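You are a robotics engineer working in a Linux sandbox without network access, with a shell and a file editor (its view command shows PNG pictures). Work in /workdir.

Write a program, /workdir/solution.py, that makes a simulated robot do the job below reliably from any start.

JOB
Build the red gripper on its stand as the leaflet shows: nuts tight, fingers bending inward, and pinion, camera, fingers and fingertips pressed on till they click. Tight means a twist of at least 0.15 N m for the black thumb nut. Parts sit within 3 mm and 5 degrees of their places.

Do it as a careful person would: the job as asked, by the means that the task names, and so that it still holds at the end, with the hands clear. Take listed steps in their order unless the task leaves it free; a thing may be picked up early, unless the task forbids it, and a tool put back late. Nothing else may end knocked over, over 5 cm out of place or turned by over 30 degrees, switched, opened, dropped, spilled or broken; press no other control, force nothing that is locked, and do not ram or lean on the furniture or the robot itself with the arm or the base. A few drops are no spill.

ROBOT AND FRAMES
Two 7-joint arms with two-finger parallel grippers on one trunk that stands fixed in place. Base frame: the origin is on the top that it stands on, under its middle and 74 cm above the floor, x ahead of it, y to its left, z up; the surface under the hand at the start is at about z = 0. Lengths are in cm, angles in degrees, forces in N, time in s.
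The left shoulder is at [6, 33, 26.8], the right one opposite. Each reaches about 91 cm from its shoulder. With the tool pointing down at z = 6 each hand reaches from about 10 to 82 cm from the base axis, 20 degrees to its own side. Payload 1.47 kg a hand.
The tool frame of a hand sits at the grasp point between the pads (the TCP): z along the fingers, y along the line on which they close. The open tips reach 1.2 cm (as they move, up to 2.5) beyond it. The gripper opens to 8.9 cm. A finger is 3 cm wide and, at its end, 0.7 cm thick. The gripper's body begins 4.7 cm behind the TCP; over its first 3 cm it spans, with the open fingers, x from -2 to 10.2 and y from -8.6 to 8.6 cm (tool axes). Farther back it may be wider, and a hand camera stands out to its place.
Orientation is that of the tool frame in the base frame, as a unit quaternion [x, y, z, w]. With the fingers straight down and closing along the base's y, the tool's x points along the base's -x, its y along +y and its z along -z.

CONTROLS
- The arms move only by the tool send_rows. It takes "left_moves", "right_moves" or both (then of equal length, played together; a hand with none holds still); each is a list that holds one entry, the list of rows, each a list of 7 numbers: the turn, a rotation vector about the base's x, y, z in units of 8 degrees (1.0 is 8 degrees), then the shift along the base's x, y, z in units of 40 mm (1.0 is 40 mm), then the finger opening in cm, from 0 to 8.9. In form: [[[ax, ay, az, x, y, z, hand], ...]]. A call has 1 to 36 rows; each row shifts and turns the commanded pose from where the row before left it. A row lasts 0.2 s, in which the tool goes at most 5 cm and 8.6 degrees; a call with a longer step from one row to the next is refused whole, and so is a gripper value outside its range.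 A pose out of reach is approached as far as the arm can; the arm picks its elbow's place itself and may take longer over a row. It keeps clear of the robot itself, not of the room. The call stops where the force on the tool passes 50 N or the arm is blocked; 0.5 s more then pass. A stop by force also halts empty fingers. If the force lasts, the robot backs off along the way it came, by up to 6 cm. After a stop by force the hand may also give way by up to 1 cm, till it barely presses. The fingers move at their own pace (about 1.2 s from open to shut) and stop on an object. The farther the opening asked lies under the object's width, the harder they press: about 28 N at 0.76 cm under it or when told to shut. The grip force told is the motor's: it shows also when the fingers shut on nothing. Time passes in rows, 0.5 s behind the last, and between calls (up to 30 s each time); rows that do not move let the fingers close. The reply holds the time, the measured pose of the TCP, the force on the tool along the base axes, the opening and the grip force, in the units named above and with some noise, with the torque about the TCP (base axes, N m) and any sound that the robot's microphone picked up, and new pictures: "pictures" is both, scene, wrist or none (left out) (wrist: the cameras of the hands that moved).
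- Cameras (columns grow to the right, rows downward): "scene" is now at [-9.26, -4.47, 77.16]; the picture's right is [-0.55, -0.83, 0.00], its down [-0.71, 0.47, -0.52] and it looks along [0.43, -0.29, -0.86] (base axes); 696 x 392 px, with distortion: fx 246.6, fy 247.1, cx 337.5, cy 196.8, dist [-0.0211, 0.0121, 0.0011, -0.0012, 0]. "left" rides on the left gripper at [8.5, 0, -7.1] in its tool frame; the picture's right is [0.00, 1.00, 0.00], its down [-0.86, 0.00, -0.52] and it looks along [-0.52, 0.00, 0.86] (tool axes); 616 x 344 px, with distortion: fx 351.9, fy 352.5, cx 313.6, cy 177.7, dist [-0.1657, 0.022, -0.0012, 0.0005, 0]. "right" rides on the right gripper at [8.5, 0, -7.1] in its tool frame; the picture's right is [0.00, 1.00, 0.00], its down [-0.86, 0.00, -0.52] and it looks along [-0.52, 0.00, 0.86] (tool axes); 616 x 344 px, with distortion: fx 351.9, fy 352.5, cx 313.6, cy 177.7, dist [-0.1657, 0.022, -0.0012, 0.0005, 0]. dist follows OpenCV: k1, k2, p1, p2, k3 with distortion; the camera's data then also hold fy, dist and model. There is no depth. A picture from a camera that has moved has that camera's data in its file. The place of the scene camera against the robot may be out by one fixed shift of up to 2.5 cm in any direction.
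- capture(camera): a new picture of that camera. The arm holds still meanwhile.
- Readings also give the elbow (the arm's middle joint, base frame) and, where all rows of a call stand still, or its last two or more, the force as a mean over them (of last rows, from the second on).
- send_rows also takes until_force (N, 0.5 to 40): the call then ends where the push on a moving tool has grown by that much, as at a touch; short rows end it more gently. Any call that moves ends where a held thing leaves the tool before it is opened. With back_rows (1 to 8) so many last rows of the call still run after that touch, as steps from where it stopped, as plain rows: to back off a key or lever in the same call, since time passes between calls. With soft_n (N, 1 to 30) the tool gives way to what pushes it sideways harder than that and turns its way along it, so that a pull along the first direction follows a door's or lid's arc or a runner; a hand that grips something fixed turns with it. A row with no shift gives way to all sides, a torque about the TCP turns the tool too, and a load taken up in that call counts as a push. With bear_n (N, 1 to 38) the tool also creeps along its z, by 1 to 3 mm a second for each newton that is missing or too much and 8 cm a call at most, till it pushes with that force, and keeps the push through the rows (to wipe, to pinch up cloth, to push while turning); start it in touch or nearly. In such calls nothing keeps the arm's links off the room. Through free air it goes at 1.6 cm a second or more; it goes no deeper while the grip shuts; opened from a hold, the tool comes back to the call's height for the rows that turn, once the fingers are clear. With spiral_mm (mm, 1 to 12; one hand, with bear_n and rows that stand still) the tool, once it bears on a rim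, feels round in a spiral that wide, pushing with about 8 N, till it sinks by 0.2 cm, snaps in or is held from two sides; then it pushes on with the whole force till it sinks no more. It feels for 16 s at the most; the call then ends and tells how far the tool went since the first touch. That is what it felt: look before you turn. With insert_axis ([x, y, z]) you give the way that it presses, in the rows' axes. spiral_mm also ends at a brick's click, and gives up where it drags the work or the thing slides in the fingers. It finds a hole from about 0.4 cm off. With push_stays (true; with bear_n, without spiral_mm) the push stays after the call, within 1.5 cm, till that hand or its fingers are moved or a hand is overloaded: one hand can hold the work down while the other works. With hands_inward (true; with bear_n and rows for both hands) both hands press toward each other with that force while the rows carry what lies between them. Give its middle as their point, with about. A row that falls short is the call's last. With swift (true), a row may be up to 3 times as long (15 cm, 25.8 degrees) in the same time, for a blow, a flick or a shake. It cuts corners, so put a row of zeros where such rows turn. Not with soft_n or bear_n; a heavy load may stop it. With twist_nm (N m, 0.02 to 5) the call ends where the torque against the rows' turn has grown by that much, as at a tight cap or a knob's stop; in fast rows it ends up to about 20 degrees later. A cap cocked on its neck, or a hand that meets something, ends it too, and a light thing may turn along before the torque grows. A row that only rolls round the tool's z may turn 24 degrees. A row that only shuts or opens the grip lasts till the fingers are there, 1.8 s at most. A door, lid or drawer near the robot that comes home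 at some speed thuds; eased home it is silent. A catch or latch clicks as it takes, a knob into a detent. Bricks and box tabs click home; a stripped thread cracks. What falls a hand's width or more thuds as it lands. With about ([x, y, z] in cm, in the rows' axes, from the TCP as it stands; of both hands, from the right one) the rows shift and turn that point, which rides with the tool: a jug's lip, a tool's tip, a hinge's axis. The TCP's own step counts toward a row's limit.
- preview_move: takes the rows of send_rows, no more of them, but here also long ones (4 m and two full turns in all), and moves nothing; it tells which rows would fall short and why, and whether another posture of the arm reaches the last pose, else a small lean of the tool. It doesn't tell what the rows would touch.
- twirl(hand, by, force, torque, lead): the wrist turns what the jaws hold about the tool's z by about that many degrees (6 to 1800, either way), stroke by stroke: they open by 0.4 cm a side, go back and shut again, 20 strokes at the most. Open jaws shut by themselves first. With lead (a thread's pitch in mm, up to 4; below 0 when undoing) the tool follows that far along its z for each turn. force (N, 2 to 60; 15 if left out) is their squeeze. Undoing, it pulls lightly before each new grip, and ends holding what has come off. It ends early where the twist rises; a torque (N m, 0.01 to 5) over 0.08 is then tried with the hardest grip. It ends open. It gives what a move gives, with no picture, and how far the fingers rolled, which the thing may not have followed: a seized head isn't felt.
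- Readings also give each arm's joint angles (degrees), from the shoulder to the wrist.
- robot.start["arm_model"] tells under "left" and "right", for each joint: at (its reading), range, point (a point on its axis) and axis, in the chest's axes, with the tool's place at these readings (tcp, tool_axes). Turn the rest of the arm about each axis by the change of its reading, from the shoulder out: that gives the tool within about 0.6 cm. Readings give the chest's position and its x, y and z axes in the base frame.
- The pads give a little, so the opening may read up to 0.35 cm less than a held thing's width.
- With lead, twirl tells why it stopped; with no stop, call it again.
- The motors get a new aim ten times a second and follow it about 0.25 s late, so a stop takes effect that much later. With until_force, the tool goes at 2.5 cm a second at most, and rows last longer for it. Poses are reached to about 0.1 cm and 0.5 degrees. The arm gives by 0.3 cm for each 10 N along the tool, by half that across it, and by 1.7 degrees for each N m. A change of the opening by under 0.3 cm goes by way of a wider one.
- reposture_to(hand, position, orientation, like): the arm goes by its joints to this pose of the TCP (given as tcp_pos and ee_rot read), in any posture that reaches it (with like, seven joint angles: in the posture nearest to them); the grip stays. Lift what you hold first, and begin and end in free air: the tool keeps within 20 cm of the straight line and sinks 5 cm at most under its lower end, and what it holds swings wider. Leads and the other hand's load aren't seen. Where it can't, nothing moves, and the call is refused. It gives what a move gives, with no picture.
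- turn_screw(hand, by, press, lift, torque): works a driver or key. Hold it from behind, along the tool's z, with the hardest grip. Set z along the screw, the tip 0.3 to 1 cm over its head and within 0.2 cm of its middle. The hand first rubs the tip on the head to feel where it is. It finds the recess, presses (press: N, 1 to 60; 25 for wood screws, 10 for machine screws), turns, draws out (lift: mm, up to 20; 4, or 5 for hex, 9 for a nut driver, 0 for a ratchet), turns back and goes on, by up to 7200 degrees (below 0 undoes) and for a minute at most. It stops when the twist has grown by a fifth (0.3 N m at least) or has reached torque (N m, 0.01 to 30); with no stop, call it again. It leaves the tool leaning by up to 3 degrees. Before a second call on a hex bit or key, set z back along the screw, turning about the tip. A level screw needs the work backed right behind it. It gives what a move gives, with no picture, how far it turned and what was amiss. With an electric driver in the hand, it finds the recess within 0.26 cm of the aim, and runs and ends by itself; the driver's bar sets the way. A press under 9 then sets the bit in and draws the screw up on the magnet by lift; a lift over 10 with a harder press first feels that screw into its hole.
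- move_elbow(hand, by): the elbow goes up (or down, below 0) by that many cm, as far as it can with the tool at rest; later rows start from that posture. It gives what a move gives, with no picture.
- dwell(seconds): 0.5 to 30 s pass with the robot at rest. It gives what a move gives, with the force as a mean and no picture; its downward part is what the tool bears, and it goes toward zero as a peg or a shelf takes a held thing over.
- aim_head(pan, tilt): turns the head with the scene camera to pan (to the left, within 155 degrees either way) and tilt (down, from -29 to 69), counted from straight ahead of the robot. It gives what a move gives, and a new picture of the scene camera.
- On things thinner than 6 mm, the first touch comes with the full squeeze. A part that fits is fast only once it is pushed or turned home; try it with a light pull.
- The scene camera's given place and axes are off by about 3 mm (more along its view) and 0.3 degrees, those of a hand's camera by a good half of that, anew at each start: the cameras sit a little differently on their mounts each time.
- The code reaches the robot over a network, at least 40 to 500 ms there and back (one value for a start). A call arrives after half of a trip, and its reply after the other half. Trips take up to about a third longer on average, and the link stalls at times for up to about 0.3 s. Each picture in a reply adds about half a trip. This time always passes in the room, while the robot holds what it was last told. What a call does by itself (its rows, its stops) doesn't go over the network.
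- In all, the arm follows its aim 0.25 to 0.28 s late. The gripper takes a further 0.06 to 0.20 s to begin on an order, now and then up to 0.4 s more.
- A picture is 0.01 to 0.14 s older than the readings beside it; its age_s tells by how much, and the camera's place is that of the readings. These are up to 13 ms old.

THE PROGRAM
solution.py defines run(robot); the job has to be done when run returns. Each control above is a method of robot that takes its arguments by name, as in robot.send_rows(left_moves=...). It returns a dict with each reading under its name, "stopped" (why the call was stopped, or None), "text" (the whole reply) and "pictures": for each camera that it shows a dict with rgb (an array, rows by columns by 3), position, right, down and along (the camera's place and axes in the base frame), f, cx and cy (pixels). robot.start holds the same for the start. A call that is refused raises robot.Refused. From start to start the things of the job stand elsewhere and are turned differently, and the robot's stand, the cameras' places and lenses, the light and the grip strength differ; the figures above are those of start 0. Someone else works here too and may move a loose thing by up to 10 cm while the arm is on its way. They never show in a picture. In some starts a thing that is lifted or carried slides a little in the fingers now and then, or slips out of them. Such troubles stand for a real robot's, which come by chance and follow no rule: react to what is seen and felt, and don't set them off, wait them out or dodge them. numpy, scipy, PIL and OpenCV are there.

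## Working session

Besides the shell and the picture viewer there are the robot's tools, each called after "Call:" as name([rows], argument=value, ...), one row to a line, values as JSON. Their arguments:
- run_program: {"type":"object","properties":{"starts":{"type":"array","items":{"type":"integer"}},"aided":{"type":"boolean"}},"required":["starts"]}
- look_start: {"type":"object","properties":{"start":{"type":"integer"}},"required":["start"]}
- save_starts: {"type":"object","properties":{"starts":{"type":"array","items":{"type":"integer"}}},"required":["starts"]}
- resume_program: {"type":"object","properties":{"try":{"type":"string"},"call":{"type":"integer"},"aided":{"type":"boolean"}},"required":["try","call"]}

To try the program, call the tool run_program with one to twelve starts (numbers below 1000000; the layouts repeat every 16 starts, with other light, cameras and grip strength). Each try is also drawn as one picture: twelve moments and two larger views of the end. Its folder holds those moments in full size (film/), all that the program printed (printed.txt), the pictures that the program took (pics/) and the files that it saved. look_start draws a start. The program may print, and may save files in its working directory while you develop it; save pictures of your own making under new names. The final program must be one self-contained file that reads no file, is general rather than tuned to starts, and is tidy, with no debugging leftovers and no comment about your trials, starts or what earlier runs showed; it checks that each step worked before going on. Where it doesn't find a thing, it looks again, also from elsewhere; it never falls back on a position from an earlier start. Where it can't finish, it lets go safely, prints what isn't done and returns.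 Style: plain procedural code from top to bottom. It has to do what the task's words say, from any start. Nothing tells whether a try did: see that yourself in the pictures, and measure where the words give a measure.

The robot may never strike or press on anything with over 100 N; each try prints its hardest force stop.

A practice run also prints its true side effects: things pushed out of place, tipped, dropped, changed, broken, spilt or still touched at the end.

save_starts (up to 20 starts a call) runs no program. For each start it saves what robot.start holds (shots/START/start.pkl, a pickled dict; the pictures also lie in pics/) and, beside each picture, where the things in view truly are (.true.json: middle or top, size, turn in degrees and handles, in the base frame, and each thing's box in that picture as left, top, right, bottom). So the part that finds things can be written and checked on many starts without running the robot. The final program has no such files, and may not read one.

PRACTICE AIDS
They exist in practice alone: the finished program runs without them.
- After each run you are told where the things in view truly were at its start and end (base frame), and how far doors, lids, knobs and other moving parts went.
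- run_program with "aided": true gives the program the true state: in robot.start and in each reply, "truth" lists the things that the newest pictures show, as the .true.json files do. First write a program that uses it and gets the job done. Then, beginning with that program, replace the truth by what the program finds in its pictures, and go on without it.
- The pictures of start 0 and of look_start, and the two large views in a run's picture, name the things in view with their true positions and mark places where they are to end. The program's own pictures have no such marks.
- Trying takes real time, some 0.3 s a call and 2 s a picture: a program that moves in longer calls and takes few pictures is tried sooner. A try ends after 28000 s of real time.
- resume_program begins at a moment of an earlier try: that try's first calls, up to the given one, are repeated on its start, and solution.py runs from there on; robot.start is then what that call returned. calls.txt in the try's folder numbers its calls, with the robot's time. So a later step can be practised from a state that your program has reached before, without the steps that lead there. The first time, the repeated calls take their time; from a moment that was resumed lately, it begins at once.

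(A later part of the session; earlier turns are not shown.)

```bash
cd /workdir; for s in 112 109 110 111; do echo == $s; sed -n '/STEP 7/,$p' runs/037_start$s/log.txt | grep -v "  stand\|  load\|  built\|  seen\|  grip\|  down" | cut -c1-170 | head -70; done
```

```text
== 112
447 #217 === STEP 7 pinion cpu 95.668
447 #217 fetch pinion right [31.114 -6.905] 0.000 1.262 (0 0 0 0 0) [ 46   5   0 151   0  24 122] True 7.137 2.234
474 #231 set down pinion [ 34.   -24.     0.86] 180.000 180.000 [ 18  -6   0 165   0  22  63] -3.575 30.077
487 #236 FLIPPED
503 #245   likeliest pinion ((177 0.650 0.650) (180 0.660 0.660))
503 #245   inspected pinion [ 34.175 -24.043   0.43 ] [0. 0. 1.] 0.658 4
503 #245 fetch pinion right [ 34.175 -24.043] 180.000 1.300 (0 0 45 0 0) [  -9   10    0  149   49   57 -157] False 55.737 4.000
514 #248   perched [-0.072 -0.095] 0.655
522 #252 set down pinion [ 34.394 -24.172   0.954] 90.000 125.200 [  7  12   0 139  17  55  17] -3.957 3.721
548 #264   astray? pinion [ 34.086 -29.515   5.519] [-0.038  0.401  0.915] 0.871 0.409 1 20
548 #264 fetch pinion right [ 33.111 -23.57 ] 0.000 1.124 (0 0 0 0 0) [  19   -7    0  166    0   21 -153] True 7.091 4.000
572 #272 bring [ 29.373 -48.027  15.   ] [-33 -25   0 165   0  40 -31] 2.832 0.446
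582 #278   sink 4 [0.032 0.006 0.072] (0.100 1.300 0.600) (0.010 -0.040 0.020) True heard: snap
584 #281   fastened True True
584 #281 === STEP 8 slider cpu 125.304
584 #281 END
== 109
438 #199 === STEP 7 pinion cpu 83.092
438 #199 fetch pinion right [ 17.703 -23.947] 0.000 1.470 (0 0 0 0 0) [ 78  -7 -35 164 170 -22 150] True 20.466 1.219
453 #207   no way right [ 10 -47   2 164   2  64 101] [ 87 -28 -35 163 157 -43 170] 0
453 #207 fetch pinion right [ 17.703 -23.947] 0.000 1.470 (0 0 -30 -0.450 0) [ 49 -13   0 169 -11  53  -9] False 21.908 0.720
476 #216 set down pinion [30. -8.  0.] 0.000 0.000 [ 34  14   0 137  28  54  27] -4.196 -17.033
488 #221 fetch pinion right [30. -8.] 0.000 1.300 (0 0 0 0 0) [ 46   2   0 154   0  23  91] True 7.131 4.000
501 #228 set down pinion [30.   -8.    0.86] 180.000 180.000 [ 46   2   0 154   1  23  90] -4.053 32.735
516 #233 FLIPPED
533 #242   likeliest pinion ((178 0.690 0.690) (180 0.710 0.710))
533 #242   inspected pinion [30.009 -8.003  0.447] [-0.  0.  1.] 0.714 4
533 #242 fetch pinion right [30.009 -8.003] 180.000 1.300 (0 0 45 0 0) [  24   19    0  135   43   62 -155] False 58.367 3.991
545 #245   perched [-0.043 -0.019] 0.564
555 #249 set down pinion [30.427 -7.952  0.954] 90.000 125.200 [ 37  19   0 128  16  59  19] -4.256 5.707
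583 #261   astray? pinion [ 20.097 -24.45    2.23 ] [-0.921 -0.025  0.388] 0.759 0.330 2 1
604 #269   likeliest pinion ((58 0.420 0.420) (90 0.130 0.130))
604 #269   inspected pinion [ 20.584 -24.828   2.567] [-0.851 -0.     0.525] 0.418 4
616 #275   astray? pinion [ 20.122 -24.505   2.308] [-0.92  -0.02   0.392] 0.598 0.179 2 2
640 #283   likeliest pinion ((90 0.670 0.670) (90 0.690 0.690))
640 #283   inspected pinion [29.893 -7.156  0.894] [-0.996 -0.09   0.   ] 0.693 4
640 #283 fetch pinion right [30.321 -7.117] 90.000 1.300 (0 0 0 0.900 0) [  48    2    0  155    0   23 -137] False 32.154 4.000
649 #286   perched [0.032 0.02 ] 0.551
658 #290 set down pinion [30.  0.  0.] 0.000 42.400 [  30   28    0  127   55   67 -159] -3.467 -16.121
682 #302   astray? pinion [ 20.089 -24.311   2.234] [-0.92  -0.019  0.391] 0.568 0.185 2 2
696 #304   peer pinion [30.    0.    0.43] True
696 #304 fetch pinion right [29.854  0.039] 0.000 1.265 (0 0 0 0 0) [  54   11    0  142    0   27 -121] True 7.432 4.000
712 #312 bring [ 29.429 -28.006  14.977] [ 12 -36   0 172   0  43  11] 3.593 0.414
722 #317   sink 4 [0.046 0.063 0.019] (-0.200 0.200 -0.300) (0.020 -0.020 0.010) True 
725 #318   sink 12 [ 0.05  -0.01   0.019] (0.100 -0.200 0.700) (-0.010 0.000 -0.030) True 
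736 #324   pressed 
738 #326   fastened False True
749 #331 set down pinion [30.   -8.    0.86] 180.000 180.000 [ 46   2   0 154   1  24 -74] -4.052 38.412
782 #345   likeliest pinion ((178 0.680 0.680) (180 0.710 0.710))
782 #345   inspected pinion [29.974 -8.036  0.478] [0. 0. 1.] 0.713 4
782 #345 fetch pinion right [29.974 -8.036] 180.000 1.300 (86 30) [ 50  10   0 141  -9  43 -18] False 61.752 4.000
792 #348   perched [0.041 0.022] 0.560
792 #348 fetch pinion right [30.058 -8.034] 179.999 1.300 (0 0 45 0 0) [  25   20    0  133   40   64 -156] False 64.349 4.000
803 #350   perched [-0.033  0.041] 0.576
813 #354 set down pinion [30.427 -7.952  0.954] 90.000 125.200 [ 37  19   0 128  16  59  19] -4.255 11.703
840 #366   astray? pinion [29.186 -8.513  0.681] [0.021 0.05  0.999] 0.933 0.206 2 16
870 #374   likeliest pinion ((3 0.680 0.680) (0 0.730 0.730))
870 #374   inspected pinion [29.164 -8.25   0.438] [0. 0. 1.] 0.734 4
870 #374 fetch pinion right [29.164 -8.25 ] 0.000 1.300 (0 0 0 0 0) [ 47   1   0 156   0  23  89] True 7.095 4.000
876 #377   perched [0.052 0.009] 0.463
885 #381 bring [ 29.287 -28.117  14.981] [ 12 -36   0 172   0  44  11] 3.527 0.420
896 #387   sink 4 [-0.037 -0.001  0.014] (0.100 0.100 0.700) (0.040 -0.010 0.010) True 
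898 #388   sink 12 [ 0.06  -0.02   0.004] (-0.600 -0.300 0.000) (0.000 -0.020 0.010) True 
910 #394   pressed 
911 #396   fastened False True
922 #401 set down pinion [30.   -8.    0.86] 180.000 180.000 [ 46   2   0 154   0  24  16] -4.058 42.406
961 #418   likeliest pinion ((176 0.670 0.670) (180 0.690 0.690))
961 #418   inspected pinion [30.038 -7.91   0.434] [0. 0. 1.] 0.690 4
961 #418 fetch pinion left [30.038 -7.91 ] 180.000 1.300 (0 0 45 0 0) [  46   20    0  135   84   42 -143] False 68.491 3.851
977 #424 calibrate left 3 [-0.138 -0.061  0.     0.056 -0.006  0.012 -0.113 -0.134 -0.172] 0.685 [ 29.258 -28.086   0.018]
984 #428   perched [-0.03  -0.025] 0.567
994 #432 set down pinion [30.427 -7.952  0.954] 90.000 125.200 [ 48  31   0 110  27  59  37] -4.318 17.109
1028 #447   astray? pinion [ 19.74  -24.526   2.342] [-0.823 -0.086  0.562] 0.603 0.147 2 11
1028 #447 fetch pinion right [29.082 -7.596] 0.000 1.369 (0 0 0 0 0) [ 48   2   0 155   0  23 100] True 7.252 4.000
1051 #454 bring [ 29.257 -28.007  15.049] [ 12 -36   0 172   0  44  11] 3.513 0.428
1062 #460   sink 4 [ 0.071 -0.045 -0.018] (-0.200 0.400 0.000) (-0.030 0.000 0.010) True 
1064 #461   sink 12 [ 0.1    0.01  -0.038] (-0.400 0.900 1.700) (0.020 0.000 -0.030) True 
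1076 #467   pressed 
1078 #469   fastened False True
1089 #474 set down pinion [30.   -8.    0.86] 180.000 180.000 [ 46   3   0 154   0  24  31] -4.062 46.403
1122 #488   likeliest pinion ((176 0.700 0.700) (180 0.720 0.720))
1122 #488   inspected pinion [30.261 -8.012  0.499] [-0.  0.  1.] 0.722 4
1122 #488 fetch pinion right [30.261 -8.012] 180.000 1.300 (0 30) [ 40   8   0 144  18  39  34] False 69.657 4.000
1131 #491   perched [-0.013  0.032] 0.563
1141 #495 set down pinion [30.255 -0.346  0.954] 90.000 125.200 [  26   26    0  133   67   65 -157] -3.396 21.136
1141 #496 REFUSED reposture_to it found no way there; nothing moved
1169 #508   astray? pinion [ 19.803 -24.446   1.564] [-0.936 -0.015  0.351] 0.631 0.217 2 3
== 110
862 #318 === STEP 7 pinion cpu 243.432
862 #318 fetch pinion left [21.933 36.484] 0.000 1.177 (0 0 -15 0 0) [ -8 -25   0 177  -6  42 -11] True 16.778 2.219
893 #333 set down pinion [-6.   58.    0.86] 180.000 180.000 [-112   -1    0  155   -9   40  -15] -2.286 33.111
910 #339 FLIPPED
926 #348   likeliest pinion ((177 0.640 0.640) (180 0.670 0.670))
926 #348   inspected pinion [-5.925 58.155  0.477] [0. 0. 1.] 0.668 4
926 #348 fetch pinion left [-5.925 58.155] 180.000 1.300 (44 160) [-117    0    0  154    3   41    5] False 55.050 4.000
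936 #351   perched [-0.038 -0.026] 0.528
946 #355 set down pinion [-6.   58.    0.86] 180.000 180.000 [-116    0    0  154    1   41    2] -2.310 34.980
975 #369   likeliest pinion ((178 0.670 0.670) (180 0.670 0.670))
975 #369   inspected pinion [-6.091 57.987  0.469] [0.032 0.02  0.999] 0.673 4
975 #369 fetch pinion left [-6.077 57.996] 177.839 1.300 (0 160) [-122   -4    0  160   19   34   40] False 56.917 4.000
984 #372   perched [ 0.018 -0.008] 0.544
994 #376 set down pinion [-5.654 58.255  0.954] 90.000 125.200 [-83  23   0 137 -40  73 165] -1.221 9.875
1037 #392   peer pinion [-6.    58.     0.954] True
1055 #400   likeliest pinion ((91 0.590 0.590) (90 0.610 0.610))
1055 #400   inspected pinion [-6.061 58.191  0.996] [-0.805 -0.593  0.   ] 0.615 4
1055 #400 fetch pinion left [-5.715 58.446] 90.000 1.300 (0 0 0 0.900 0) [-118   -9    0  168    0   21   99] False 33.716 4.000
1065 #403   perched [ 0.004 -0.041] 0.602
1074 #407 set down pinion [-6. 58.  0.] 0.000 42.400 [-87  19   0 141 -41  69 159] -1.890 -13.719
1118 #424   peer pinion [-6.   58.    0.43] True
1118 #424 fetch pinion left [-6.17  58.103] 0.000 1.281 (0 0 0 0 0) [-116   -9    0  168    0   21  147] True 8.308 4.000
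1132 #431 bring [19.299  7.088 15.069] [  63  -22    0  163    0   39 -117] 4.162 0.509
1148 #438   sink 4 [-0.024  0.076 -0.053] (-0.100 0.800 -0.100) (-0.030 -0.020 0.030) True 
1150 #439   sink 12 [ 0.02  -0.02  -0.053] (0.100 0.100 -0.200) (0.010 -0.010 -0.010) True 
1161 #445   pressed 
1163 #447   fastened False False
1174 #452 set down pinion [-6.   58.    0.86] 180.000 180.000 [-116  -10    0  168    0   22 -130] -1.840 42.253
1209 #468   likeliest pinion ((178 0.640 0.640) (180 0.670 0.670))
1209 #468   inspected pinion [-5.864 57.988  0.481] [0. 0. 1.] 0.670 4
1209 #468 fetch pinion left [-5.864 57.988] 180.000 1.300 (44 160) [-115    0    0  154    0   41    0] False 63.055 4.000
1218 #471   perched [0.073 0.051] 0.513
1228 #475 set down pinion [-5.654 58.255  0.954] 90.000 125.200 [-83  23   0 137 -39  73 165] -1.234 16.041
1276 #492   peer pinion [-6.    58.     0.954] True
1294 #500   likeliest pinion ((90 0.620 0.620) (90 0.640 0.640))
1294 #500   inspected pinion [-5.845 58.123  0.989] [-0.788 -0.616  0.   ] 0.641 4
1294 #500 fetch pinion left [-5.506 58.388] 90.000 1.300 (0 0 0 0.900 0) [-117   -9    0  168    0   21  101] False 39.753 4.000
1304 #503   perched [-0.036  0.003] 0.597
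1313 #507 set down pinion [-6. 58.  0.] 0.000 42.400 [-147   16    0  146   47   66 -159] -1.889 -13.714
1313 #508 REFUSED reposture_to it found no way there; nothing moved
1316 #509 REFUSED reposture_to it found no way there; nothing moved
1317 #510 REFUSED reposture_to it found no way there; nothing moved
1317 #509   no way left [-118  -43   -2  164   -2   58  103] [-154   12    0  140   39   75 -155] 3
1319 #511 REFUSED reposture_to it found no way there; nothing moved
1321 #512 REFUSED reposture_to it found no way there; nothing moved
1321 #511 set down pinion [-6. 58.  0.] 0.000 42.400 [-151    7    0  161   73   57 -161] -1.572 None
1321 #512 REFUSED reposture_to it found no way there; nothing moved
1322 #513 REFUSED reposture_to it found no way there; nothing moved
1324 #514 REFUSED reposture_to it found no way there; nothing moved
1375 #531   peer pinion [-6.   58.    0.43] True
1375 #531 fetch pinion left [-6.011 57.935] 0.000 1.202 (0 0 0 0 0) [-116   -9    0  168    0   21  158] True 8.338 4.000
1389 #538 bring [19.639  7.119 14.971] [ 62 -22   0 163   0  39  62] 4.486 0.382
1400 #545   sink 4 [ 0.027 -0.059  0.768] (0.100 -0.500 0.400) (-0.020 0.010 0.010) True 
1410 #546 STOP send_rows stopped in row 2 (left hand): it sank and bears again, or is held from two sides; the commanded pose is now the measured one
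1410 #546   spiral [0.427 0.011 0.248]  (left joints allow a turn about the tool's z of: [280.0, -160.0] the left tool went since the first touch: [0.36, 0.17, -0.54] sto
1412 #547   sink 12 [ 0.    -0.02   0.248] (-0.100 0.700 0.400) (0.020 0.040 -0.010) True 
1422 #553   pressed 
1423 #555   fastened False True
1434 #560 set down pinion [-6.   58.    0.86] 180.000 180.000 [-115   -9    0  167    0   22  -26] -1.869 48.186
1443 #564 SLID False [  0.272   0.     -0.055  -0.    -49.455  -0.   ] 0.739
1443 #564 set down pinion [-5.828 58.394  0.954] 90.000 122.000 [-101   10    0  143  -22   57  -18] -2.335 19.241
1488 #581   peer pinion [-6.    58.     0.954] True
1505 #589   likeliest pinion ((90 0.670 0.670) (90 0.700 0.700))
1505 #589   inspected pinion [-5.701 59.039  0.921] [0.39  0.921 0.   ] 0.701 4
1505 #589 fetch pinion left [-5.533 59.435] 90.000 1.300 (0 0 0 0.900 0) [-116   -9    0  168    0   21  131] False 43.242 4.000
1512 #592   perched [0.018 0.021] 0.604
1521 #596 set down pinion [-6. 58.  0.] 0.000 42.400 [-83  14   0 150 -52  63 169] -0.772 -12.595
1567 #613   peer pinion [-6.   58.    0.43] True
1567 #613 fetch pinion left [-6.172 57.958] 0.000 1.109 (0 0 0 0 0) [-116   -9    0  168    0   21  151] True 8.328 4.000
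1580 #620 bring [19.515  7.073 15.028] [ 63 -22   0 163   0  39  63] 4.320 0.438
== 111
453 #208 === STEP 7 pinion cpu 62.020
453 #208 fetch pinion left [46.752 37.874] 0.000 1.324 (0 0 0 0 0) [  -7   12    0  141    0   27 -111] True 6.430 4.000
481 #222 set down pinion [38.   40.    0.86] 180.000 180.000 [-12  -1   0 158   0  23 -88] -3.356 30.160
494 #227 FLIPPED
512 #236   likeliest pinion ((180 0.660 0.660) (180 0.680 0.680))
512 #236   inspected pinion [37.997 39.96   0.469] [-0.  0.  1.] 0.681 4
512 #236 fetch pinion left [37.997 39.96 ] 180.000 1.300 (0 0 45 0 0) [ -37    8    0  153   66   50 -154] False 55.607 4.000
521 #239   perched [0.022 0.066] 0.584
530 #243 set down pinion [38.   40.    0.86] 180.000 180.000 [ -37   13    0  145   52   56 -155] -3.280 31.802
564 #257   likeliest pinion ((177 0.660 0.660) (180 0.660 0.660))
564 #257   inspected pinion [38.037 39.857  0.526] [0. 0. 1.] 0.665 4
564 #257 fetch pinion left [38.037 39.857] 180.000 1.300 (72 160) [-17   7   0 146  12  41  22] False 55.230 4.000
574 #260   perched [-0.015 -0.002] 0.541
584 #264 set down pinion [45.952 44.427  0.954] 90.000 125.200 [ -41   36    0  114   47   77 -155] -2.673 6.502
610 #276   astray? pinion [41.817 30.669  9.721] [ 0.841 -0.532  0.101] 1.309 0.412 0 30
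622 #278   peer pinion [46.    44.     0.954] True
622 #278 fetch pinion left [45.368 42.294] 0.000 1.321 (0 0 0 0 0) [-13  11   0 143   0  27 122] True 6.144 4.000
636 #285 bring [29.303 16.041 14.971] [ 36 -23   0 164   0  39  -9] 3.040 0.374
647 #291   sink 4 [0.015 0.009 0.053] (0.500 0.800 0.900) (0.000 0.040 0.010) True heard: snap
650 #294   fastened True True
650 #294 === STEP 8 slider cpu 104.811
650 #294 END
```

```bash
cd /workdir && cat dev/tr.py; for s in 112 109 110 111; do echo == $s; python3 dev/tr.py 037_start$s "brass pinion" | cut -c1-150 | head -40; done; for s in 109 110; do sed -n '/STEP 7/,$p' runs/037_start$s/log.txt | grep -v "  stand\|  load\|  built\|  seen\|  grip\|  down" | cut -c1-170 | tail -n +70 | head -70; done
```

```text
# tr.py run name [from to]: true places of a thing as they change
import sys,ast
run,name=sys.argv[1:3]; a,b=map(int,sys.argv[3:5]) if len(sys.argv)>3 else (0,1e9); seen=set()
for l in open(f'/workdir/runs/{run}/texts.txt'):
    p=l.split(' ',2)
    if len(p)>2 and p[1]=='TRUTH' and a<=int(p[0])<=b:
        for t in ast.literal_eval(p[2]):
            k=(t['name'],tuple(round(c*2)/2 for c in t['centre']),t.get('tilt'))
            if name in t['name'] and k not in seen: seen.add(k); print(p[0],t['name'],t['centre'],'yaw',t['yaw'],'tilt',t.get('tilt'),t.get('foot_top_z'))
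== 112
233 brass pinion [34.0, -24.1, 7.5] yaw 113.0 tilt 0 [7.0, 7.9]
239 brass pinion [34.0, -24.1, 0.5] yaw 114.0 tilt 0 [0.0, 0.9]
254 brass pinion [36.5, -24.9, 7.7] yaw -3.0 tilt 73 [6.5, 8.8]
260 brass pinion [33.1, -23.5, 0.5] yaw -9.0 tilt 0 [0.0, 0.9]
275 brass pinion [29.4, -48.0, 12.7] yaw -174.0 tilt 0 [12.2, 13.1]
277 brass pinion [29.3, -48.1, 8.4] yaw -174.0 tilt 0 [7.9, 8.8]
281 brass pinion [29.3, -48.0, 7.1] yaw -174.0 tilt 0 [6.7, 7.6]
== 109
230 brass pinion [30.1, -8.0, 7.4] yaw -158.0 tilt 0 [7.0, 7.9]
236 brass pinion [30.1, -8.0, 0.5] yaw -158.0 tilt 0 [0.0, 0.9]
248 brass pinion [30.0, -8.0, 0.5] yaw -156.0 tilt 1 [0.0, 1.0]
251 brass pinion [32.5, -7.4, 7.5] yaw 86.0 tilt 74 [6.1, 9.0]
257 brass pinion [29.9, -7.1, 1.0] yaw 95.0 tilt 90 [-0.3, 2.2]
292 brass pinion [33.5, -2.7, 5.5] yaw 124.0 tilt 144 [4.4, 6.6]
298 brass pinion [29.9, 0.1, 0.5] yaw 130.0 tilt 180 [0.0, 0.9]
314 brass pinion [29.5, -27.9, 12.6] yaw -51.0 tilt 180 [12.2, 13.1]
316 brass pinion [29.3, -28.0, 8.3] yaw -51.0 tilt 180 [7.9, 8.8]
321 brass pinion [29.4, -27.9, 7.1] yaw -51.0 tilt 180 [6.6, 7.5]
333 brass pinion [30.0, -7.9, 7.5] yaw 68.0 tilt 180 [7.0, 7.9]
353 brass pinion [30.0, -7.9, 0.5] yaw 68.0 tilt 180 [0.0, 0.9]
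356 brass pinion [32.6, -7.5, 7.7] yaw -80.0 tilt 107 [6.5, 8.9]
362 brass pinion [29.2, -8.1, 0.5] yaw -66.0 tilt 180 [0.0, 0.9]
434 brass pinion [32.8, -7.5, 7.7] yaw 107.0 tilt 107 [6.3, 9.1]
443 brass pinion [29.2, -7.5, 0.5] yaw 125.0 tilt 180 [0.0, 0.9]
457 brass pinion [29.2, -28.0, 12.6] yaw 176.0 tilt 180 [12.2, 13.1]
476 brass pinion [30.3, -7.9, 7.5] yaw -170.0 tilt 179 [7.0, 8.0]
482 brass pinion [30.3, -7.9, 0.5] yaw -170.0 tilt 180 [0.0, 0.9]
498 brass pinion [33.1, -3.7, 5.6] yaw -4.0 tilt 107 [4.3, 6.9]
504 brass pinion [29.3, 1.2, 0.5] yaw -36.0 tilt 180 [0.0, 0.9]
== 110
336 brass pinion [-5.9, 59.7, 7.2] yaw -70.0 tilt 0 [6.8, 7.7]
342 brass pinion [-6.0, 58.0, 0.5] yaw -71.0 tilt 0 [0.0, 0.9]
357 brass pinion [-6.8, 59.3, 7.3] yaw -75.0 tilt 0 [6.9, 7.8]
378 brass pinion [-2.2, 60.9, 5.5] yaw -49.0 tilt 71 [4.2, 6.8]
385 brass pinion [-6.1, 58.0, 1.0] yaw -54.0 tilt 90 [-0.2, 2.2]
409 brass pinion [-2.5, 60.7, 5.4] yaw -68.0 tilt 143 [4.4, 6.5]
417 brass pinion [-6.2, 58.0, 0.5] yaw -69.0 tilt 180 [0.0, 0.9]
435 brass pinion [19.3, 7.0, 12.7] yaw -151.0 tilt 180 [12.2, 13.1]
437 brass pinion [19.3, 7.0, 8.4] yaw -151.0 tilt 180 [7.9, 8.8]
442 brass pinion [19.3, 7.1, 7.1] yaw -151.0 tilt 180 [6.6, 7.5]
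456 brass pinion [-6.0, 57.8, 7.5] yaw 14.0 tilt 180 [7.0, 7.9]
477 brass pinion [-2.2, 60.9, 5.6] yaw 124.0 tilt 107 [4.3, 6.8]
516 brass pinion [-8.9, 54.3, 5.4] yaw -25.0 tilt 36 [4.4, 6.4]
542 brass pinion [19.6, 7.0, 12.6] yaw 63.0 tilt 0 [12.2, 13.1]
544 brass pinion [19.5, 7.0, 8.3] yaw 63.0 tilt 0 [7.9, 8.8]
550 brass pinion [19.9, 6.9, 7.6] yaw 75.0 tilt 39 [6.4, 8.7]
555 brass pinion [19.9, 6.9, 7.6] yaw 77.0 tilt 40 [6.4, 8.7]
564 brass pinion [-6.1, 58.4, 7.9] yaw 167.0 tilt 40 [6.8, 9.0]
566 brass pinion [-4.4, 61.7, 7.3] yaw 151.0 tilt 72 [6.1, 8.6]
574 brass pinion [-5.7, 58.9, 1.0] yaw 157.0 tilt 90 [-0.2, 2.2]
598 brass pinion [-1.8, 59.5, 5.4] yaw 127.0 tilt 144 [4.4, 6.5]
632 brass pinion [19.2, 6.9, 7.1] yaw -136.0 tilt 180 [6.6, 7.5]
670 brass pinion [-10.2, 51.0, 0.5] yaw -52.0 tilt 180 [0.0, 0.9]
683 brass pinion [-10.2, 51.0, 0.5] yaw -51.0 tilt 179 [0.0, 0.9]
686 brass pinion [-6.6, 60.6, 7.7] yaw -168.0 tilt 107 [6.5, 9.0]
694 brass pinion [-6.7, 58.1, 1.0] yaw -173.0 tilt 90 [-0.1, 2.1]
896 brass pinion [18.5, -9.5, 5.6] yaw 107.0 tilt 36 [4.5, 6.7]
902 brass pinion [14.0, -10.1, 0.5] yaw 109.0 tilt 0 [0.0, 0.9]
932 brass pinion [19.3, 7.0, 7.1] yaw -171.0 tilt 0 [6.7, 7.6]
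== 111
224 brass pinion [38.1, 39.9, 7.5] yaw 157.0 tilt 0 [7.0, 7.9]
230 brass pinion [38.1, 39.8, 0.5] yaw 157.0 tilt 0 [0.0, 0.9]
245 brass pinion [37.1, 44.0, 5.6] yaw 142.0 tilt 0 [5.2, 6.1]
266 brass pinion [45.4, 48.7, 5.4] yaw 8.0 tilt 73 [4.3, 6.5]
272 brass pinion [45.6, 42.2, 0.5] yaw 20.0 tilt 0 [0.0, 0.9]
284 brass pinion [45.6, 42.3, 0.5] yaw 20.0 tilt 0 [0.0, 0.9]
288 brass pinion [29.5, 15.9, 12.6] yaw -145.0 tilt 0 [12.2, 13.1]
290 brass pinion [29.2, 16.1, 8.3] yaw -145.0 tilt 0 [7.9, 8.8]
294 brass pinion [29.3, 16.0, 7.1] yaw -145.0 tilt 0 [6.7, 7.6]
1169 #508   astray? pinion [ 19.803 -24.446   1.564] [-0.936 -0.015  0.351] 0.631 0.217 2 3
1183 #510   peer pinion [30.     0.     0.954] True
1183 #510 fetch pinion right [29.267  1.048] 0.000 1.272 (0 0 0 0 0) [  56   12    0  141    0   27 -117] True 7.606 4.000
1199 #518 bring [ 29.275 -28.127  15.027] [ 12 -36   0 172   0  44  11] 3.436 0.457
1209 #523   sink 4 [ 0.001 -0.031  0.012] (0.000 0.000 0.200) (-0.020 0.050 0.010) True 
1212 #524   sink 12 [ 0.05  -0.05   0.002] (-0.600 0.300 0.300) (-0.020 -0.040 0.010) True 
1223 #530   pressed 
1225 #532   fastened False True
1225 #532 === STEP 8 slider cpu 243.168
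1225 #532 END
1580 #620 bring [19.515  7.073 15.028] [ 63 -22   0 163   0  39  63] 4.320 0.438
1592 #627   sink 4 [ 0.02  -0.035  0.779] (-0.300 -0.700 0.600) (0.010 -0.010 -0.040) True 
1600 #628 STOP send_rows stopped in row 2 (left hand): it sank and bears again, or is held from two sides; the commanded pose is now the measured one
1600 #628   spiral [-0.14  -0.165  0.139]  (left joints allow a turn about the tool's z of: [280.0, -160.0] the left tool went since the first touch: [-0.21, -0.03, -0.63
1602 #629   sink 12 [ 0.04  -0.08   0.099] (0.300 0.600 0.200) (0.020 -0.030 -0.020) True 
1614 #635   pressed 
1615 #637   fastened False True
1626 #642 set down pinion [-6.   58.    0.86] 180.000 180.000 [-116  -10    0  168    0   22  -26] -1.846 52.210
1662 #658   likeliest pinion ((178 0.680 0.680) (180 0.670 0.670))
1662 #658   inspected pinion [-6.059 58.026  0.489] [0.03  0.006 1.   ] 0.676 4
1662 #658 fetch pinion left [-6.046 58.028] 178.222 1.300 (82 160) [-120   -2    0  156   11   38   24] False 73.004 4.000
1672 #661   perched [-0.023 -0.042] 0.523
1700 #674   astray? pinion [21.412  7.505  4.387] [-0.996  0.008  0.084] 0.488 -0.084 3 9
1716 #677   peer pinion [-6.083 57.983  0.489] True
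1716 #677 fetch pinion left [-10.217  51.087] 180.000 1.415 (0 0 45 0 0) [-99   0   0 163 -55  53 160] False 75.107 4.000
1732 #684 set down pinion [-6.048 58.427  0.954] 90.000 125.200 [-111   11    0  139   -7   57   -8] -2.441 25.029
1762 #698   astray? pinion [21.498  6.085  4.928] [0.997 0.053 0.063] 0.699 0.246 3 3
1778 #701   peer pinion [-6.    58.     0.954] True
1786 #703   peer pinion [-6.    58.     0.954] True
1786 #703   astray? pinion [-6.672 58.21   1.012] [-0.106  0.994  0.016] 0.149 -0.604 2 1
1794 #705   peer pinion [-6.672 58.21   1.012] True
1794 #705   astray? pinion [-6.663 58.224  0.977] [-0.113  0.993  0.012] 0.116 -0.605 3 1
1802 #707   peer pinion [-15.     58.      0.954] True
1802 #707   astray? pinion [-6.662 58.222  0.989] [-0.108  0.994  0.005] 0.104 -0.603 4 1
1811 #709   peer pinion [-6.    49.     0.954] True
1811 #709   astray? pinion [-6.659 58.221  0.952] [-0.103  0.995  0.006] 0.134 -0.605 5 1
1824 #711   peer pinion [ 3.    58.     0.954] True
1824 #711   astray? pinion [-6.651 58.219  0.949] [-0.111  0.994  0.002] 0.105 -0.606 6 1
1837 #713   peer pinion [-6.    67.     0.954] True
1837 #713   astray? pinion [-6.645 58.213  0.956] [-0.114  0.993  0.007] 0.082 -0.605 6 1
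1850 #715   peer pinion [-6.645 58.213  0.956] True
1850 #715   astray? pinion [-6.633 58.225  0.981] [ 0.11  -0.994  0.012] 0.059 -0.609 6 1
1866 #718   peer pinion [25.532 55.092  0.   ] True
1866 #718   astray? pinion [-6.635 58.218  0.981] [ 0.105 -0.994  0.023] 0.042 -0.642 5 1
1879 #720   peer pinion [19.758 58.213  0.   ] True
1879 #720   astray? pinion [-6.629 58.213  0.989] [-0.122  0.993  0.005] -0.029 -0.678 4 6
1895 #722   peer pinion [19.834 52.525  0.   ] True
1895 #722   astray? pinion [-6.628 58.242  1.009] [ 0.143 -0.99   0.015] -0.086 -0.710 3 9
1909 #724   peer pinion [-15.     58.      0.954] True
1909 #724   astray? pinion [-6.658 58.212  1.019] [ 0.098 -0.995  0.025] -0.064 -0.709 3 15
1922 #726   peer pinion [-6.    49.     0.954] True
1922 #726   astray? pinion [-6.67  58.22   1.008] [-0.111  0.994  0.003] -0.001 -0.707 3 5
1937 #728   peer pinion [ 3.    58.     0.954] True
1937 #728   astray? pinion [-6.652 58.219  0.965] [ 0.119 -0.993  0.006] 0.004 -0.706 3 1
1949 #730   peer pinion [-6.    67.     0.954] True
1949 #730   astray? pinion [-6.662 58.208  0.99 ] [ 0.122 -0.992  0.016] 0.019 -0.671 4 1
1959 #732   peer pinion [ 6.5 80.   0. ] True
1959 #732   astray? pinion [-6.638 58.209  0.974] [ 0.122 -0.992  0.019] 0.021 -0.655 4 1
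1971 #734   peer pinion [16.1  69.55  0.  ] True
1971 #734   astray? pinion [-6.638 58.209  0.974] [ 0.122 -0.992  0.019] 0.021 -0.655 4 1
1986 #736   peer pinion [-6.638 58.209  0.974] True
1986 #736   astray? pinion [-6.651 58.21   0.959] [ 0.117 -0.993  0.013] 0.025 -0.659 4 1
2128 #797   no way right [148 -64   2 172   2  54  -2] [-100   -3    0   99    0   84    0] 0
2128 #797   no way right [148 -64   2 172   2  54  -2] [-80  -3   0  99   0  84   0] 0
2128 #797   no way right [148 -64   2 172   2  54  -2] [-90   0   0  58   0 122   0] 0
2128 #797   no way right [148 -64   2 172   2  54  -2] [-80   0   0  58   0 122   0] 0
2128 #797   no way right [148 -64   2 172   2  54  -2] [-70   0   0  58   0 122   0] 0
2128 #797   no way right [148 -64   2 172   2  54  -2] [-60   0   0  58   0 122   0] 0
2128 #797   no way right [148 -64   2 172   2  54  -2] [-50   0   0  58   0 122   0] 0
2128 #797   no way right [148 -64   2 172   2  54  -2] [-40   0   0  58   0 122   0] 0
2128 #797   no way right [148 -64   2 172   2  54  -2] [-20   0   0  58   0 122   0] 0
2128 #797   no way right [148 -64   2 172   2  54  -2] [-30 -21   0  79   0 122   0] 0
2128 #797   no way right [148 -64   2 172   2  54  -2] [-10   0   0  58   0 122   0] 0
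2128 #797   no way right [148 -64   2 172   2  54  -2] [-60 -21   0  79   0 122   0] 0
2157 #804   astray? pinion [ 9.641 -6.65   0.85 ] [-0.854 -0.002  0.52 ] 0.793 0.451 2 5
2185 #812   likeliest pinion ((40 0.360 -0.520) (0 0.150 0.150))
2185 #812   inspected pinion [ 9.194 -7.001  0.737] [-0.  0.  1.] 0.145 4
2197 #818   astray? pinion [10.244 -6.498  1.865] [-0.862  0.016  0.506] 0.754 0.344 2 4
2233 #831   likeliest pinion ((44 0.370 0.370) (0 0.160 0.160))
2233 #831   inspected pinion [10.271 -6.045  2.247] [-0.694  0.     0.72 ] 0.366 4
```

```bash
cd /workdir && cat src/60_grasp.py
```

```text
# ---------------------------------------------------------------- choosing a grip and a stance

# The pinches of each part: the axis along which the fingers close, the width, the patch that they touch (the x and y of
# its middle, half its length, its bottom and top) and a cost. Those that cost 5 or more serve only to move a part about.
PINCHES = {
    "driver": [(0, 1.16, 0, 0, 1.68, 1.85, 3.16, 0), (1, 3.36, 0, 0, 0.58, 1.85, 3.16, 2)],
    "servo": [(1, 2.16, 0, 0, 1.98, 1.85, 3.36, 0), (0, 3.96, 0, 0, 1.08, 1.85, 3.36, 2)],
    "sleeve": [(1, 1.38, 0, 0, 0, 0.5, 2.19, 0)],
    "deck": [(1, 5.0, 0, 0, 1.5, 0.2, 1.56, 0), (1, 7.8, 6.15, 0, 0.45, 0.15, 0.6, 7), (1, 7.8, -6.15, 0, 0.45, 0.15, 0.6, 7)],
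    "pinion": [(1, 2.0, 0, 0, 0, 0.28, 0.86, 0)],
    "slider": [(1, 1.18, 0, 0, 0.59, 1.15, 3.02, 0), (0, 1.18, 0, 0, 0.59, 1.15, 3.02, 3),
               (1, 2.9, 0, -0.65, 0.9, 0.15, 0.86, 5), (1, 1.14, 3.5, -1.53, 1.0, 0.15, 0.86, 6)],
    "cover": [(1, 5.0, 0, 0, 1.5, 0.15, 0.79, 0), (1, 7.8, 6.15, 0, 0.45, 0.15, 0.79, 7), (1, 7.8, -6.15, 0, 0.45, 0.15, 0.79, 7)],
    "nut": [(1, 2.0, 0, 0, 0, 0.8, 1.96, 0)],
    "camera": [(1, 2.14, 0, 0, 0, 0.4, 1.32, 0)],
    "finger": [(1, 2.16, 0, 0, 1.08, 0.45, 1.77, 0), (1, 1.36, 1.11, 0, 0.39, 4.55, 5.7, 5), (0, 0.78, 1.11, 0, 0.68, 4.55, 5.7, 5)],
    "fingertip": [(0, 1.48, 0, 0, 1.03, 0.3, 1.98, 0), (1, 2.06, 0, 0, 0.74, 0.3, 1.98, 0)],
}
# The grips that are tried, first the plain ones and then all: leans, shifts along the pads, lifts, and the slack of the fingers.
TIERS = [((0, 15, -15), (0,), (0,), 1.0), ((0, 15, -15, 30, -30, -36, 45, 58), (0, 0.45, -0.45, 0.9, -0.9), (0, 0.7), 0.6)]


def tilt_of(pose):
    return np.degrees(np.arccos(np.clip(pose[2, 2], -1, 1)))


def pad_floor(grips, width):
    """The height of the fingertips' lowest corner."""
    corners = np.array([[x, y, tip_reach(width), 1] for x in (-1.55, 1.55) for y in (-width / 2 - 0.7, width / 2 + 0.7)])
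    return (grips[..., 2, :] @ corners.T).min(-1)


def grips_on(kind, pose, leans, shifts, lifts):
    """Tool poses that grip the part at this pose; those with the same key hold it alike."""
    own, grips = [obstacle(solid, pose) for solid in SHAPES[kind]["solids"]], []
    back, pose = inverse(pose), same_end_up(kind, pose, np.eye(4))
    spinning = kind in ROUND and abs(pose[2, 2]) > 0.995
    for number, (axis, width, x, y, half, bottom, top, cost) in enumerate(PINCHES[kind]):
        closing = np.cross(pose[:3, 2], [0, 0, 1]) if kind in ROUND and not spinning else pose[:3, axis]
        if abs(closing[2]) > 0.12:
            continue
        patch = carry(pose, [[x + along * axis, y + along * (1 - axis), z]
                             for along in np.linspace(-half, half, 5) for z in np.linspace(bottom, top, 9)])
        floor, tip, found = max(0.15, patch[:, 2].min() * (pose[2, 2] > 0.99)), tip_reach(width), []
        for turn, lean, shift, lift in product((0,) if spinning else (0, 180), leans, shifts, lifts):
            grip = (frame(*patch.mean(0), np.degrees(np.arctan2(-closing[0], closing[1])) + turn) @ DOWN
                    @ nudge(turn=(0, lean, 0)) @ frame(1.8 * np.sin(np.radians(lean)) + shift, 0, -tip))
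            grip = raised(grip, max(floor, patch[:, 2].min() - 1.0) + lift - pad_floor(grip, width))
            inside = carry(inverse(grip), patch)
            bite = np.minimum(1.5 - np.abs(inside[:, 0]), tip - inside[:, 2]).max()
            if bite > 0.25:
                found.append(dict(pose=grip, width=width, point=carry(back, patch.mean(0)),
                                  key=(number, 0 if kind in TWO_WAY and tilt_of(pose) < 8 and not x else turn, lean, shift, lift),
                                  cost=cost + abs(lean) / 6 + 1.5 * abs(shift) + lift + 0.5 / bite))
        if found:
            free = gaps(placed_balls(np.array([grip["pose"] for grip in found]), hand_balls(width + 0.4)), own) > 0.05
            grips += [grip for grip, clear in zip(found, free) if clear]
    spins = [frame(*pose[:2, 3], 0, yaw) @ frame(*-pose[:2, 3]) for yaw in range(0, 360, 15 if spinning else 360)]
    return [dict(grip, pose=spin @ grip["pose"]) for grip in grips for spin in spins]


def face_pairs(kind, pose):
    """Each pair of parallel faces on a part: a frame between them with y across, the width, and points of their common patch."""
    for solid, axis in product(SHAPES[kind]["solids"], (0, 2) if kind in ROUND else (0, 1, 2)):
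        low, high = solid.min((0, 1)), solid.max((0, 1))
        across, width = np.eye(3)[axis], (high - low)[axis]
        points = np.array(list(product(*np.linspace(low, high, 15)[1:-1].T))) * (1 - across) + across * (low + high) / 2
        outside = np.maximum(*[depth_in([faces(solid)], points + side * width * across) for side in (0.5, -0.5)])
        points = np.unique(points[outside < 0.01], axis=0)
        for spin in range(0, 180, 30) if kind in ROUND and not axis else (0,):
            if 0.55 < width < 8 and len(points) > 8 and np.ptp(points, axis=0).max() > 0.5:
                middle = nudge(points.mean(0), [(0, 0, 90), (0, 0, 0), (90, 0, 0)][axis])
                yield pose @ frame(yaw=spin) @ middle, width, carry(inverse(middle), points)


def free_grips(w, thing):
    """Tool poses that grip a part however it lies, with room for the fingers to go in and for the hand to go straight up."""
    kind, back, grips = thing["kind"], inverse(thing["pose"]), []
    for middle, width, patch in face_pairs(kind, thing["pose"]):
        found, tip = [], tip_reach(width)
        for roll, turn in product(range(0, 360, 15), (0, 180)):
            turned = nudge(turn=(0, roll, 0)) @ frame(yaw=turn)
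            points, lean = carry(inverse(turned), patch), 180 - tilt_of(middle @ turned)
            for share, bite in product((0, 0.5, -0.5, 1, -1), (0.4, 0.8, 1.3)) if lean < 64 else ():
                shift = share * (np.abs(points[:, 0]).max() + 0.5)
                depths = points[np.abs(points[:, 0] - shift) < 1.3, 2]
                if len(depths) and bite < np.ptp(depths) + 0.5:
                    pose = middle @ turned @ frame(shift, 0, depths.min() + bite - tip)
                    lever = norm((carry(pose, [0, 0, tip - bite]) - middle_of(kind, thing["pose"]))[:2])
                    found.append(dict(pose=pose, width=width, point=carry(back, middle[:3, 3]), key=(len(grips), len(found)),
                                      cost=3 + lean / 8 + 1 / bite + 2 * abs(share) + 0.5 * lever))
        poses = np.array([grip["pose"] for grip in found]).reshape(-1, 4, 4)
        balls, free = hand_balls(width + 0.5), np.ones(len(poses), bool)
        for distance in (0, 0.6, 1.3, 2.5, 5) if found else ():
            free &= gaps(placed_balls(backed(poses, distance, 0), balls), thing["obstacles"]) > 0.05
            placed = placed_balls(raised(poses, distance), balls)
            free &= (gaps(placed, surroundings(w, thing)) > 0.08) & ((placed[..., 2] - placed[..., 3]).min(1) > 0.1)
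        grips += [grip for grip, clear in zip(found, free) if clear]
    return sorted(grips, key=lambda grip: grip["cost"])[:800]


def backed(poses, distance, plumb):
    """The tool drawn back from these poses: straight up as far as plumb, and then along its own axis."""
    up = min(distance, plumb)
    return raised(poses, up) @ frame(z=up - distance)


def stances(w, hand, grips, skip=None, rise=7.0, slack=1.0, plumb=np.inf):
    """The ways in which this arm can come down to these grips, the easiest first."""
    obstacles, found = surroundings(w, skip), []
    grips = [grip for grip in grips if norm(carry(grip["pose"], [0, 0, -28])[:2] - SHOULDERS[hand]) < 74]
    for width in {grip["width"] for grip in grips}:
        chosen, balls = [grip for grip in grips if grip["width"] == width], hand_balls(width + slack)
        poses = np.array([grip["pose"] for grip in chosen])
        room_behind = lambda poses, distance: room_for_hand(w, hand, backed(poses, distance, plumb), balls, obstacles)
        room = room_behind(poses, 0)
        for distance in (0.9, 1.8, 3, 5, rise):
            if distance <= rise and (room > 0.08).any():
                room[room > 0.08] = np.minimum(room[room > 0.08], room_behind(poses[room > 0.08], distance))
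        live = np.flatnonzero(room > 0.08)
        if not len(live):
            continue
        rises, lofty = rise + np.array([0, 2, 4, 7, 11]), np.zeros((5, len(poses)))
        lofty[:, live] = np.minimum.accumulate([room_behind(poses[live], distance) > 0.08 for distance in rises])
        lofty[:, live] *= np.minimum([room_behind(poses[live], distance) for distance in rises], 2.0)
        rises = rises[(lofty - 0.03 * rises[:, None]).argmax(0)]
        tops = np.array([backed(pose, distance, plumb) for pose, distance in zip(poses, rises)])
        for style, penalty in STYLES:
            if not len(live):
                break
            low, low_spare = postures(w, hand, poses[live], style)
            high, high_spare = postures(w, hand, tops[live], seed=low)
            spare = np.minimum(low_spare, high_spare)
            clear = np.minimum(room_for_arm(w, hand, low, obstacles), room_for_arm(w, hand, high, obstacles))
            good = (spare > 3) & (clear > 0.8)
            for k, index in zip(np.flatnonzero(good), live[good]):
                cost = (chosen[index]["cost"] + penalty + 1 / (room[index] + 0.1) + 12 / spare[k] + 1 / clear[k]
                        + 2 * (2 - lofty[:, index].max()) + max(0, low[k, 0] - 50) / 8
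                        + 1.5 * max(0, 25 - norm(carry(poses[index], [0, 0, -25])[:2] - SHOULDERS[OTHER[hand]])))
                found.append(dict(chosen[index], hand=hand, cost=cost, room=room[index], slack=slack, angles=low[k],
                                  rise=rises[index], plumb=plumb, top=tops[index], top_angles=high[k]))
            live = live[~good]
    return sorted(found, key=lambda stance: stance["cost"] + effort(w, stance))


def effort(w, stance):
    """The cost of getting to a stance; high where the arm has failed at a posture like it."""
    hand, angles = stance["hand"], stance["top_angles"]
    misses = [np.abs(angles - failed) for other, failed in w.shunned if other == hand]
    failures = sum((miss[:6].max() < 15) + (miss.max() < 25) for miss in misses)
    return np.abs((angles - joints(w, hand)) * [1, 1, 1, 1, 1, 1, 0.4]).max() / 100 + (hand != w.busy) + 4 * failures


def mounting_costs(w, step, tier):
    """For each hand and way of holding the part, how hard it is to put it in."""
    if tier not in step["costs"]:
        leans, shifts, lifts = TIERS[tier][:3]
        centred = step["kind"] == "nut"
        grips = grips_on(step["kind"], goal_of(step), (0,) if centred else leans[:3], (0,) if centred else shifts, lifts)
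        grips, costs = [grip for grip in grips if PINCHES[step["kind"]][grip["key"][0]][-1] < 5], {}
        for hand in OTHER:
            for stance in stances(w, hand, grips, rise=step["depth"] + 3, slack=0.7):
                costs[hand, stance["key"]] = min(stance["cost"], costs.get((hand, stance["key"]), 99))
        step["costs"][tier] = costs
    return step["costs"][tier]


def period_of(kind):
    """The turn about its own axis after which a part looks the same again."""
    return 1e-6 if kind in ROUND else 180 if kind in TWO_WAY else 360


def turned_over(kind, pose):
    return pose @ frame(z=SHAPES[kind]["corners"][:, 2].max()) @ DOWN


def same_end_up(kind, pose, known):
    """The pose, or for a part whose ends look alike, the one that agrees with a known pose."""
    return turned_over(kind, pose) if kind in REVERSIBLE and pose[:3, 2] @ known[:3, 2] < -0.5 else pose


def symmetries(kind):
    spins = [frame(yaw=yaw) for yaw in range(0, 360, 15 if kind in ROUND else 180 if kind in TWO_WAY else 360)]
    return spins + [turned_over(kind, spin) for spin in spins if kind in REVERSIBLE]


def releases(kind):
    """Poses in which a part can be let go on the bench, level or so that it tips a little; the resting pose that each
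    ends in, and a cost that grows with the tilt that remains. A part that has to click does so with one end up only."""
    found = []
    for rest in RESTS[kind]:
        ends = [(turn, rest @ turn if kind in REVERSIBLE and kind in CLICKING else rest) for turn in symmetries(kind)]
        corners, middle = carry(rest, SHAPES[kind]["corners"]), carry(rest, weight_centre(kind))
        base, hull = corners[corners[:, 2] < 0.03], faces(corners)
        for tip, yaw in [(0, 0), *product((10, 18, 26, 36, 48), range(0, 360, 15))]:
            way = frame(yaw=yaw)[:3, 0]
            foot = np.r_[middle[:2], 0.02] + 1.3 * middle[2] * np.tan(np.radians(tip)) * way
            if not tip or depth_in([hull], foot) < 0:
                edge = nudge(base[(base @ way).argmax()])
                tipped = edge @ nudge(turn=tip * np.cross([0, 0, 1], way)) @ inverse(edge)
                pose = raised(tipped, -carry(tipped, corners)[:, 2].min()) @ rest
                found += [(pose @ turn, end, tilt_of(end) + (tip and 28 + 0.4 * tip)) for turn, end in ends]
    return [np.array(column) for column in zip(*found)]


RELEASES = {kind: releases(kind) for kind in PINCHES}


def setting(kind, in_hand, width, overhang=0.35):
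    """The most upright way to put the held part on the bench: the part's resting pose, the tool's, and the cost; or None.

    The fingertips may reach below the part by overhang."""
    poses, rests, costs = RELEASES[kind]
    grips = (poses.reshape(-1, 4) @ inverse(in_hand)).reshape(-1, 4, 4)
    (lean, roll, down), floors = grips[:, 2, :3].T, pad_floor(grips, width)
    possible = (down < -0.47) & (lean > -0.6) & (lean < 0.88) & (np.abs(roll) < 0.7) & (floors > -overhang)
    costs = costs + (np.abs(roll) > 0.15) * (10 + 25 * np.abs(roll))
    best = np.where(possible, costs + np.abs(roll) - np.minimum(floors, 0.1), np.inf).argmin()
    return (rests[best], raised(grips[best], max(0, 0.1 - floors[best])), costs[best]) if possible[best] else None


def on_stand(w, thing):
    """Whether a dropped part lies on the stand or leans against it, so that it has to be lifted straight up."""
    corners = carry(thing["pose"], SHAPES[thing["kind"]]["corners"])
    gap = depth_in([solid["planes"] for solid in w.stand["obstacles"]], corners).min()
    return thing.get("perched") and (corners[:, 2].min() > 0.4 or gap < 1)


def plan_pick(w, step, thing, near=None, skip=None):
    """The best stance in which to take this part, or None. It is direct if the part can be put in as it is then held;
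    otherwise the part has to be set down elsewhere first, and more upright if it has tipped over."""
    kind, pose, best, tilts, high = thing["kind"], thing["pose"], None, {}, on_stand(w, thing)
    rise = max(7, stack_top(w) + 1.5 - min(solid["low"][2] for solid in thing["obstacles"])) if high else 7
    close = lambda grip: near is None or (norm((grip["pose"] - near["pose"])[:3, 3]) < 2
                                          and norm(turn_between(grip["pose"], near["pose"])) < 12)
    for tier, (leans, shifts, lifts, slack) in enumerate(TIERS):
        choices = [(grips_on(kind, pose, leans, shifts, lifts), np.inf if high else 0.9),
                   (free_grips(w, thing) if thing.get("perched") and tier else [], 0)]
        costs = mounting_costs(w, step, tier)
        for stance in [stance for hand, (grips, plumb) in product([near["hand"]] if near else OTHER, choices)
                       for stance in stances(w, hand, filter(close, grips), skip or thing, rise, slack, plumb)]:
            key = stance["key"]
            if key not in tilts:
                way = setting(kind, inverse(stance["pose"]) @ pose, stance["width"])
                tilts[key] = way[2] if way else np.inf
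            mounting = costs.get((stance["hand"], key), np.inf) if tilt_of(pose) < 8 else np.inf
            moving = min(costs.values(), default=20) + 7 + tilts[key] / 4 + 2 * step["moves"]
            stance.update(direct=mounting < moving, tilt=tilts[key], total=stance["cost"] + effort(w, stance) + min(mounting, moving))
            if stance["total"] < (best["total"] if best else np.inf):
                best = stance
        if best and best["direct"] and best["total"] < 10:
            break
    return best


def pushes_on(w, thing):
    """Tool poses from which the side of the shut fingers can push this part to where it has more room, each with the shoves that do."""
    corners, obstacles, pushes = carry(thing["pose"], SHAPES[thing["kind"]]["corners"]), surroundings(w, thing), []
    middle, tip = middle_of(thing["kind"], thing["pose"]), tip_reach(0)
    for yaw in range(0, 360, 10):
        way = frame(yaw=yaw)[:3, 0]
        path = np.array([np.c_[corners + gone * way, np.zeros(len(corners))] for gone in range(9)])
        gap, spot = gaps(path, obstacles), middle + way * (((corners - middle) @ way).min() - 2)
        room = np.minimum(gap, column_room(path) - 2)[np.minimum.accumulate(gap) > min(0.3, gap[0] - 0.1)]
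        shoves = [(length + 0.4) * way for length in sorted({room.argmax(), *range(room.argmax(), len(room), 2), len(room) - 1})]
        for turn, lean, inset in product((0, 180), (0, 45, -45, 52, -52), (0.55, 0.2)) if room.max() > room[0] + 0.8 else ():
            pose = frame(*spot[:2], 0, yaw + turn) @ DOWN @ nudge(turn=(lean, 0, 0)) @ frame(z=inset - tip)
            pose = raised(pose, 0.17 + 0.7 * abs(pose[2, 1]) - carry(pose, [0, 0, tip])[2])
            pushes.append(dict(pose=pose, width=0, way=way, shoves=shoves, cost=-4 * room.max() - 10 * inset))
    return pushes


def plan_push(w, step, thing):
    """The stance and shove after which this part is easiest to take, or None."""
    pushes, plans = pushes_on(w, thing), []
    options = [stance for hand in OTHER for stance in stances(w, hand, pushes, thing, slack=0, plumb=0.9)]
    for stance in sorted(options, key=lambda stance: stance["cost"] + effort(w, stance)):
        for shove in stance["shoves"] if len(plans) < 10 and all(stance["way"] @ plan["way"] < 0.9 for plan in plans) else ():
            path = [nudge(share * shove) @ pose for share in np.linspace(0, 1, 5) for pose in (stance["pose"], stance["top"])]
            if room_for_hand(w, stance["hand"], path, hand_balls(0), surroundings(w, thing)).min() > 0.08:
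                again = plan_pick(w, step, dict(kind=thing["kind"], pose=nudge(0.93 * shove) @ thing["pose"]), skip=thing)
                total = (again["total"] if again else 99) + 0.5 * norm(shove) + stance["cost"] / 4 + effort(w, stance)
                plans.append(dict(stance, shove=shove, total=total))
    return min(plans, key=lambda plan: plan["total"], default=None)


def goal_of(step):
    """Where the part belongs; a slider midway between its rail and the pinion."""
    base = step["base"]["pose"]
    aside = carry(inverse(base), step["beside"]["pose"][:3, 3])[1] / 2 if "beside" in step else 0
    return base @ frame(y=aside) @ step["offset"]


def place_of(step):
    """Where the leaflet has the part, counted from the stand alone."""
    return place_of(step["base"]) @ step["offset"] if "base" in step else step["pose"]


def leaflet_steps(stand):
    """The leaflet's steps: each part, what it goes onto and where, and how far it slides on."""
    def step(kind, base, offset, depth, **more):
        slack = 0.8 if kind == "nut" else 0.55 * depth if kind in CLICKING else 0.35
        return dict(kind=kind, base=base, offset=offset, depth=depth, slack=slack, costs={}, slides=0, moves=0, removals=0, **more)

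    servo = step("servo", stand, frame(-1, 0, HOUSING_TOP - 1.4), 1.4)
    deck = step("deck", stand, frame(z=DECK_BOTTOM), STUD_TOP - DECK_BOTTOM)
    pinion = step("pinion", servo, frame(1, 0, DECK_FLOOR - HOUSING_TOP + 1.4), 0.8)
    sliders = [step("slider", deck, frame(yaw=yaw) @ frame(-3.5, 0, DECK_FLOOR - DECK_BOTTOM), 1.0, beside=pinion) for yaw in (0, 180)]
    cover = step("cover", stand, frame(z=COVER_BOTTOM), 2.05)
    fingers = [step("finger", slider, frame(z=COVER_TOP + 0.14 - DECK_FLOOR), 1.14) for slider in sliders]
    return [step("driver", stand, frame(3.6, 0, HOUSING_TOP - 1.4), 1.4), servo,
            *[step("sleeve", stand, frame(x, y, HOUSING_TOP), STUD_TOP - HOUSING_TOP) for x, y in STUDS],
            deck, pinion, *sliders, cover,
            *[step("nut", stand, frame(x, y, COVER_TOP), STUD_TOP - COVER_TOP) for x, y in STUDS],
            step("camera", cover, frame(z=0.79), 0.64), *fingers,
            *[step("fingertip", finger, frame(1.11, 0, 4.37), 1.33) for finger in fingers]]
```

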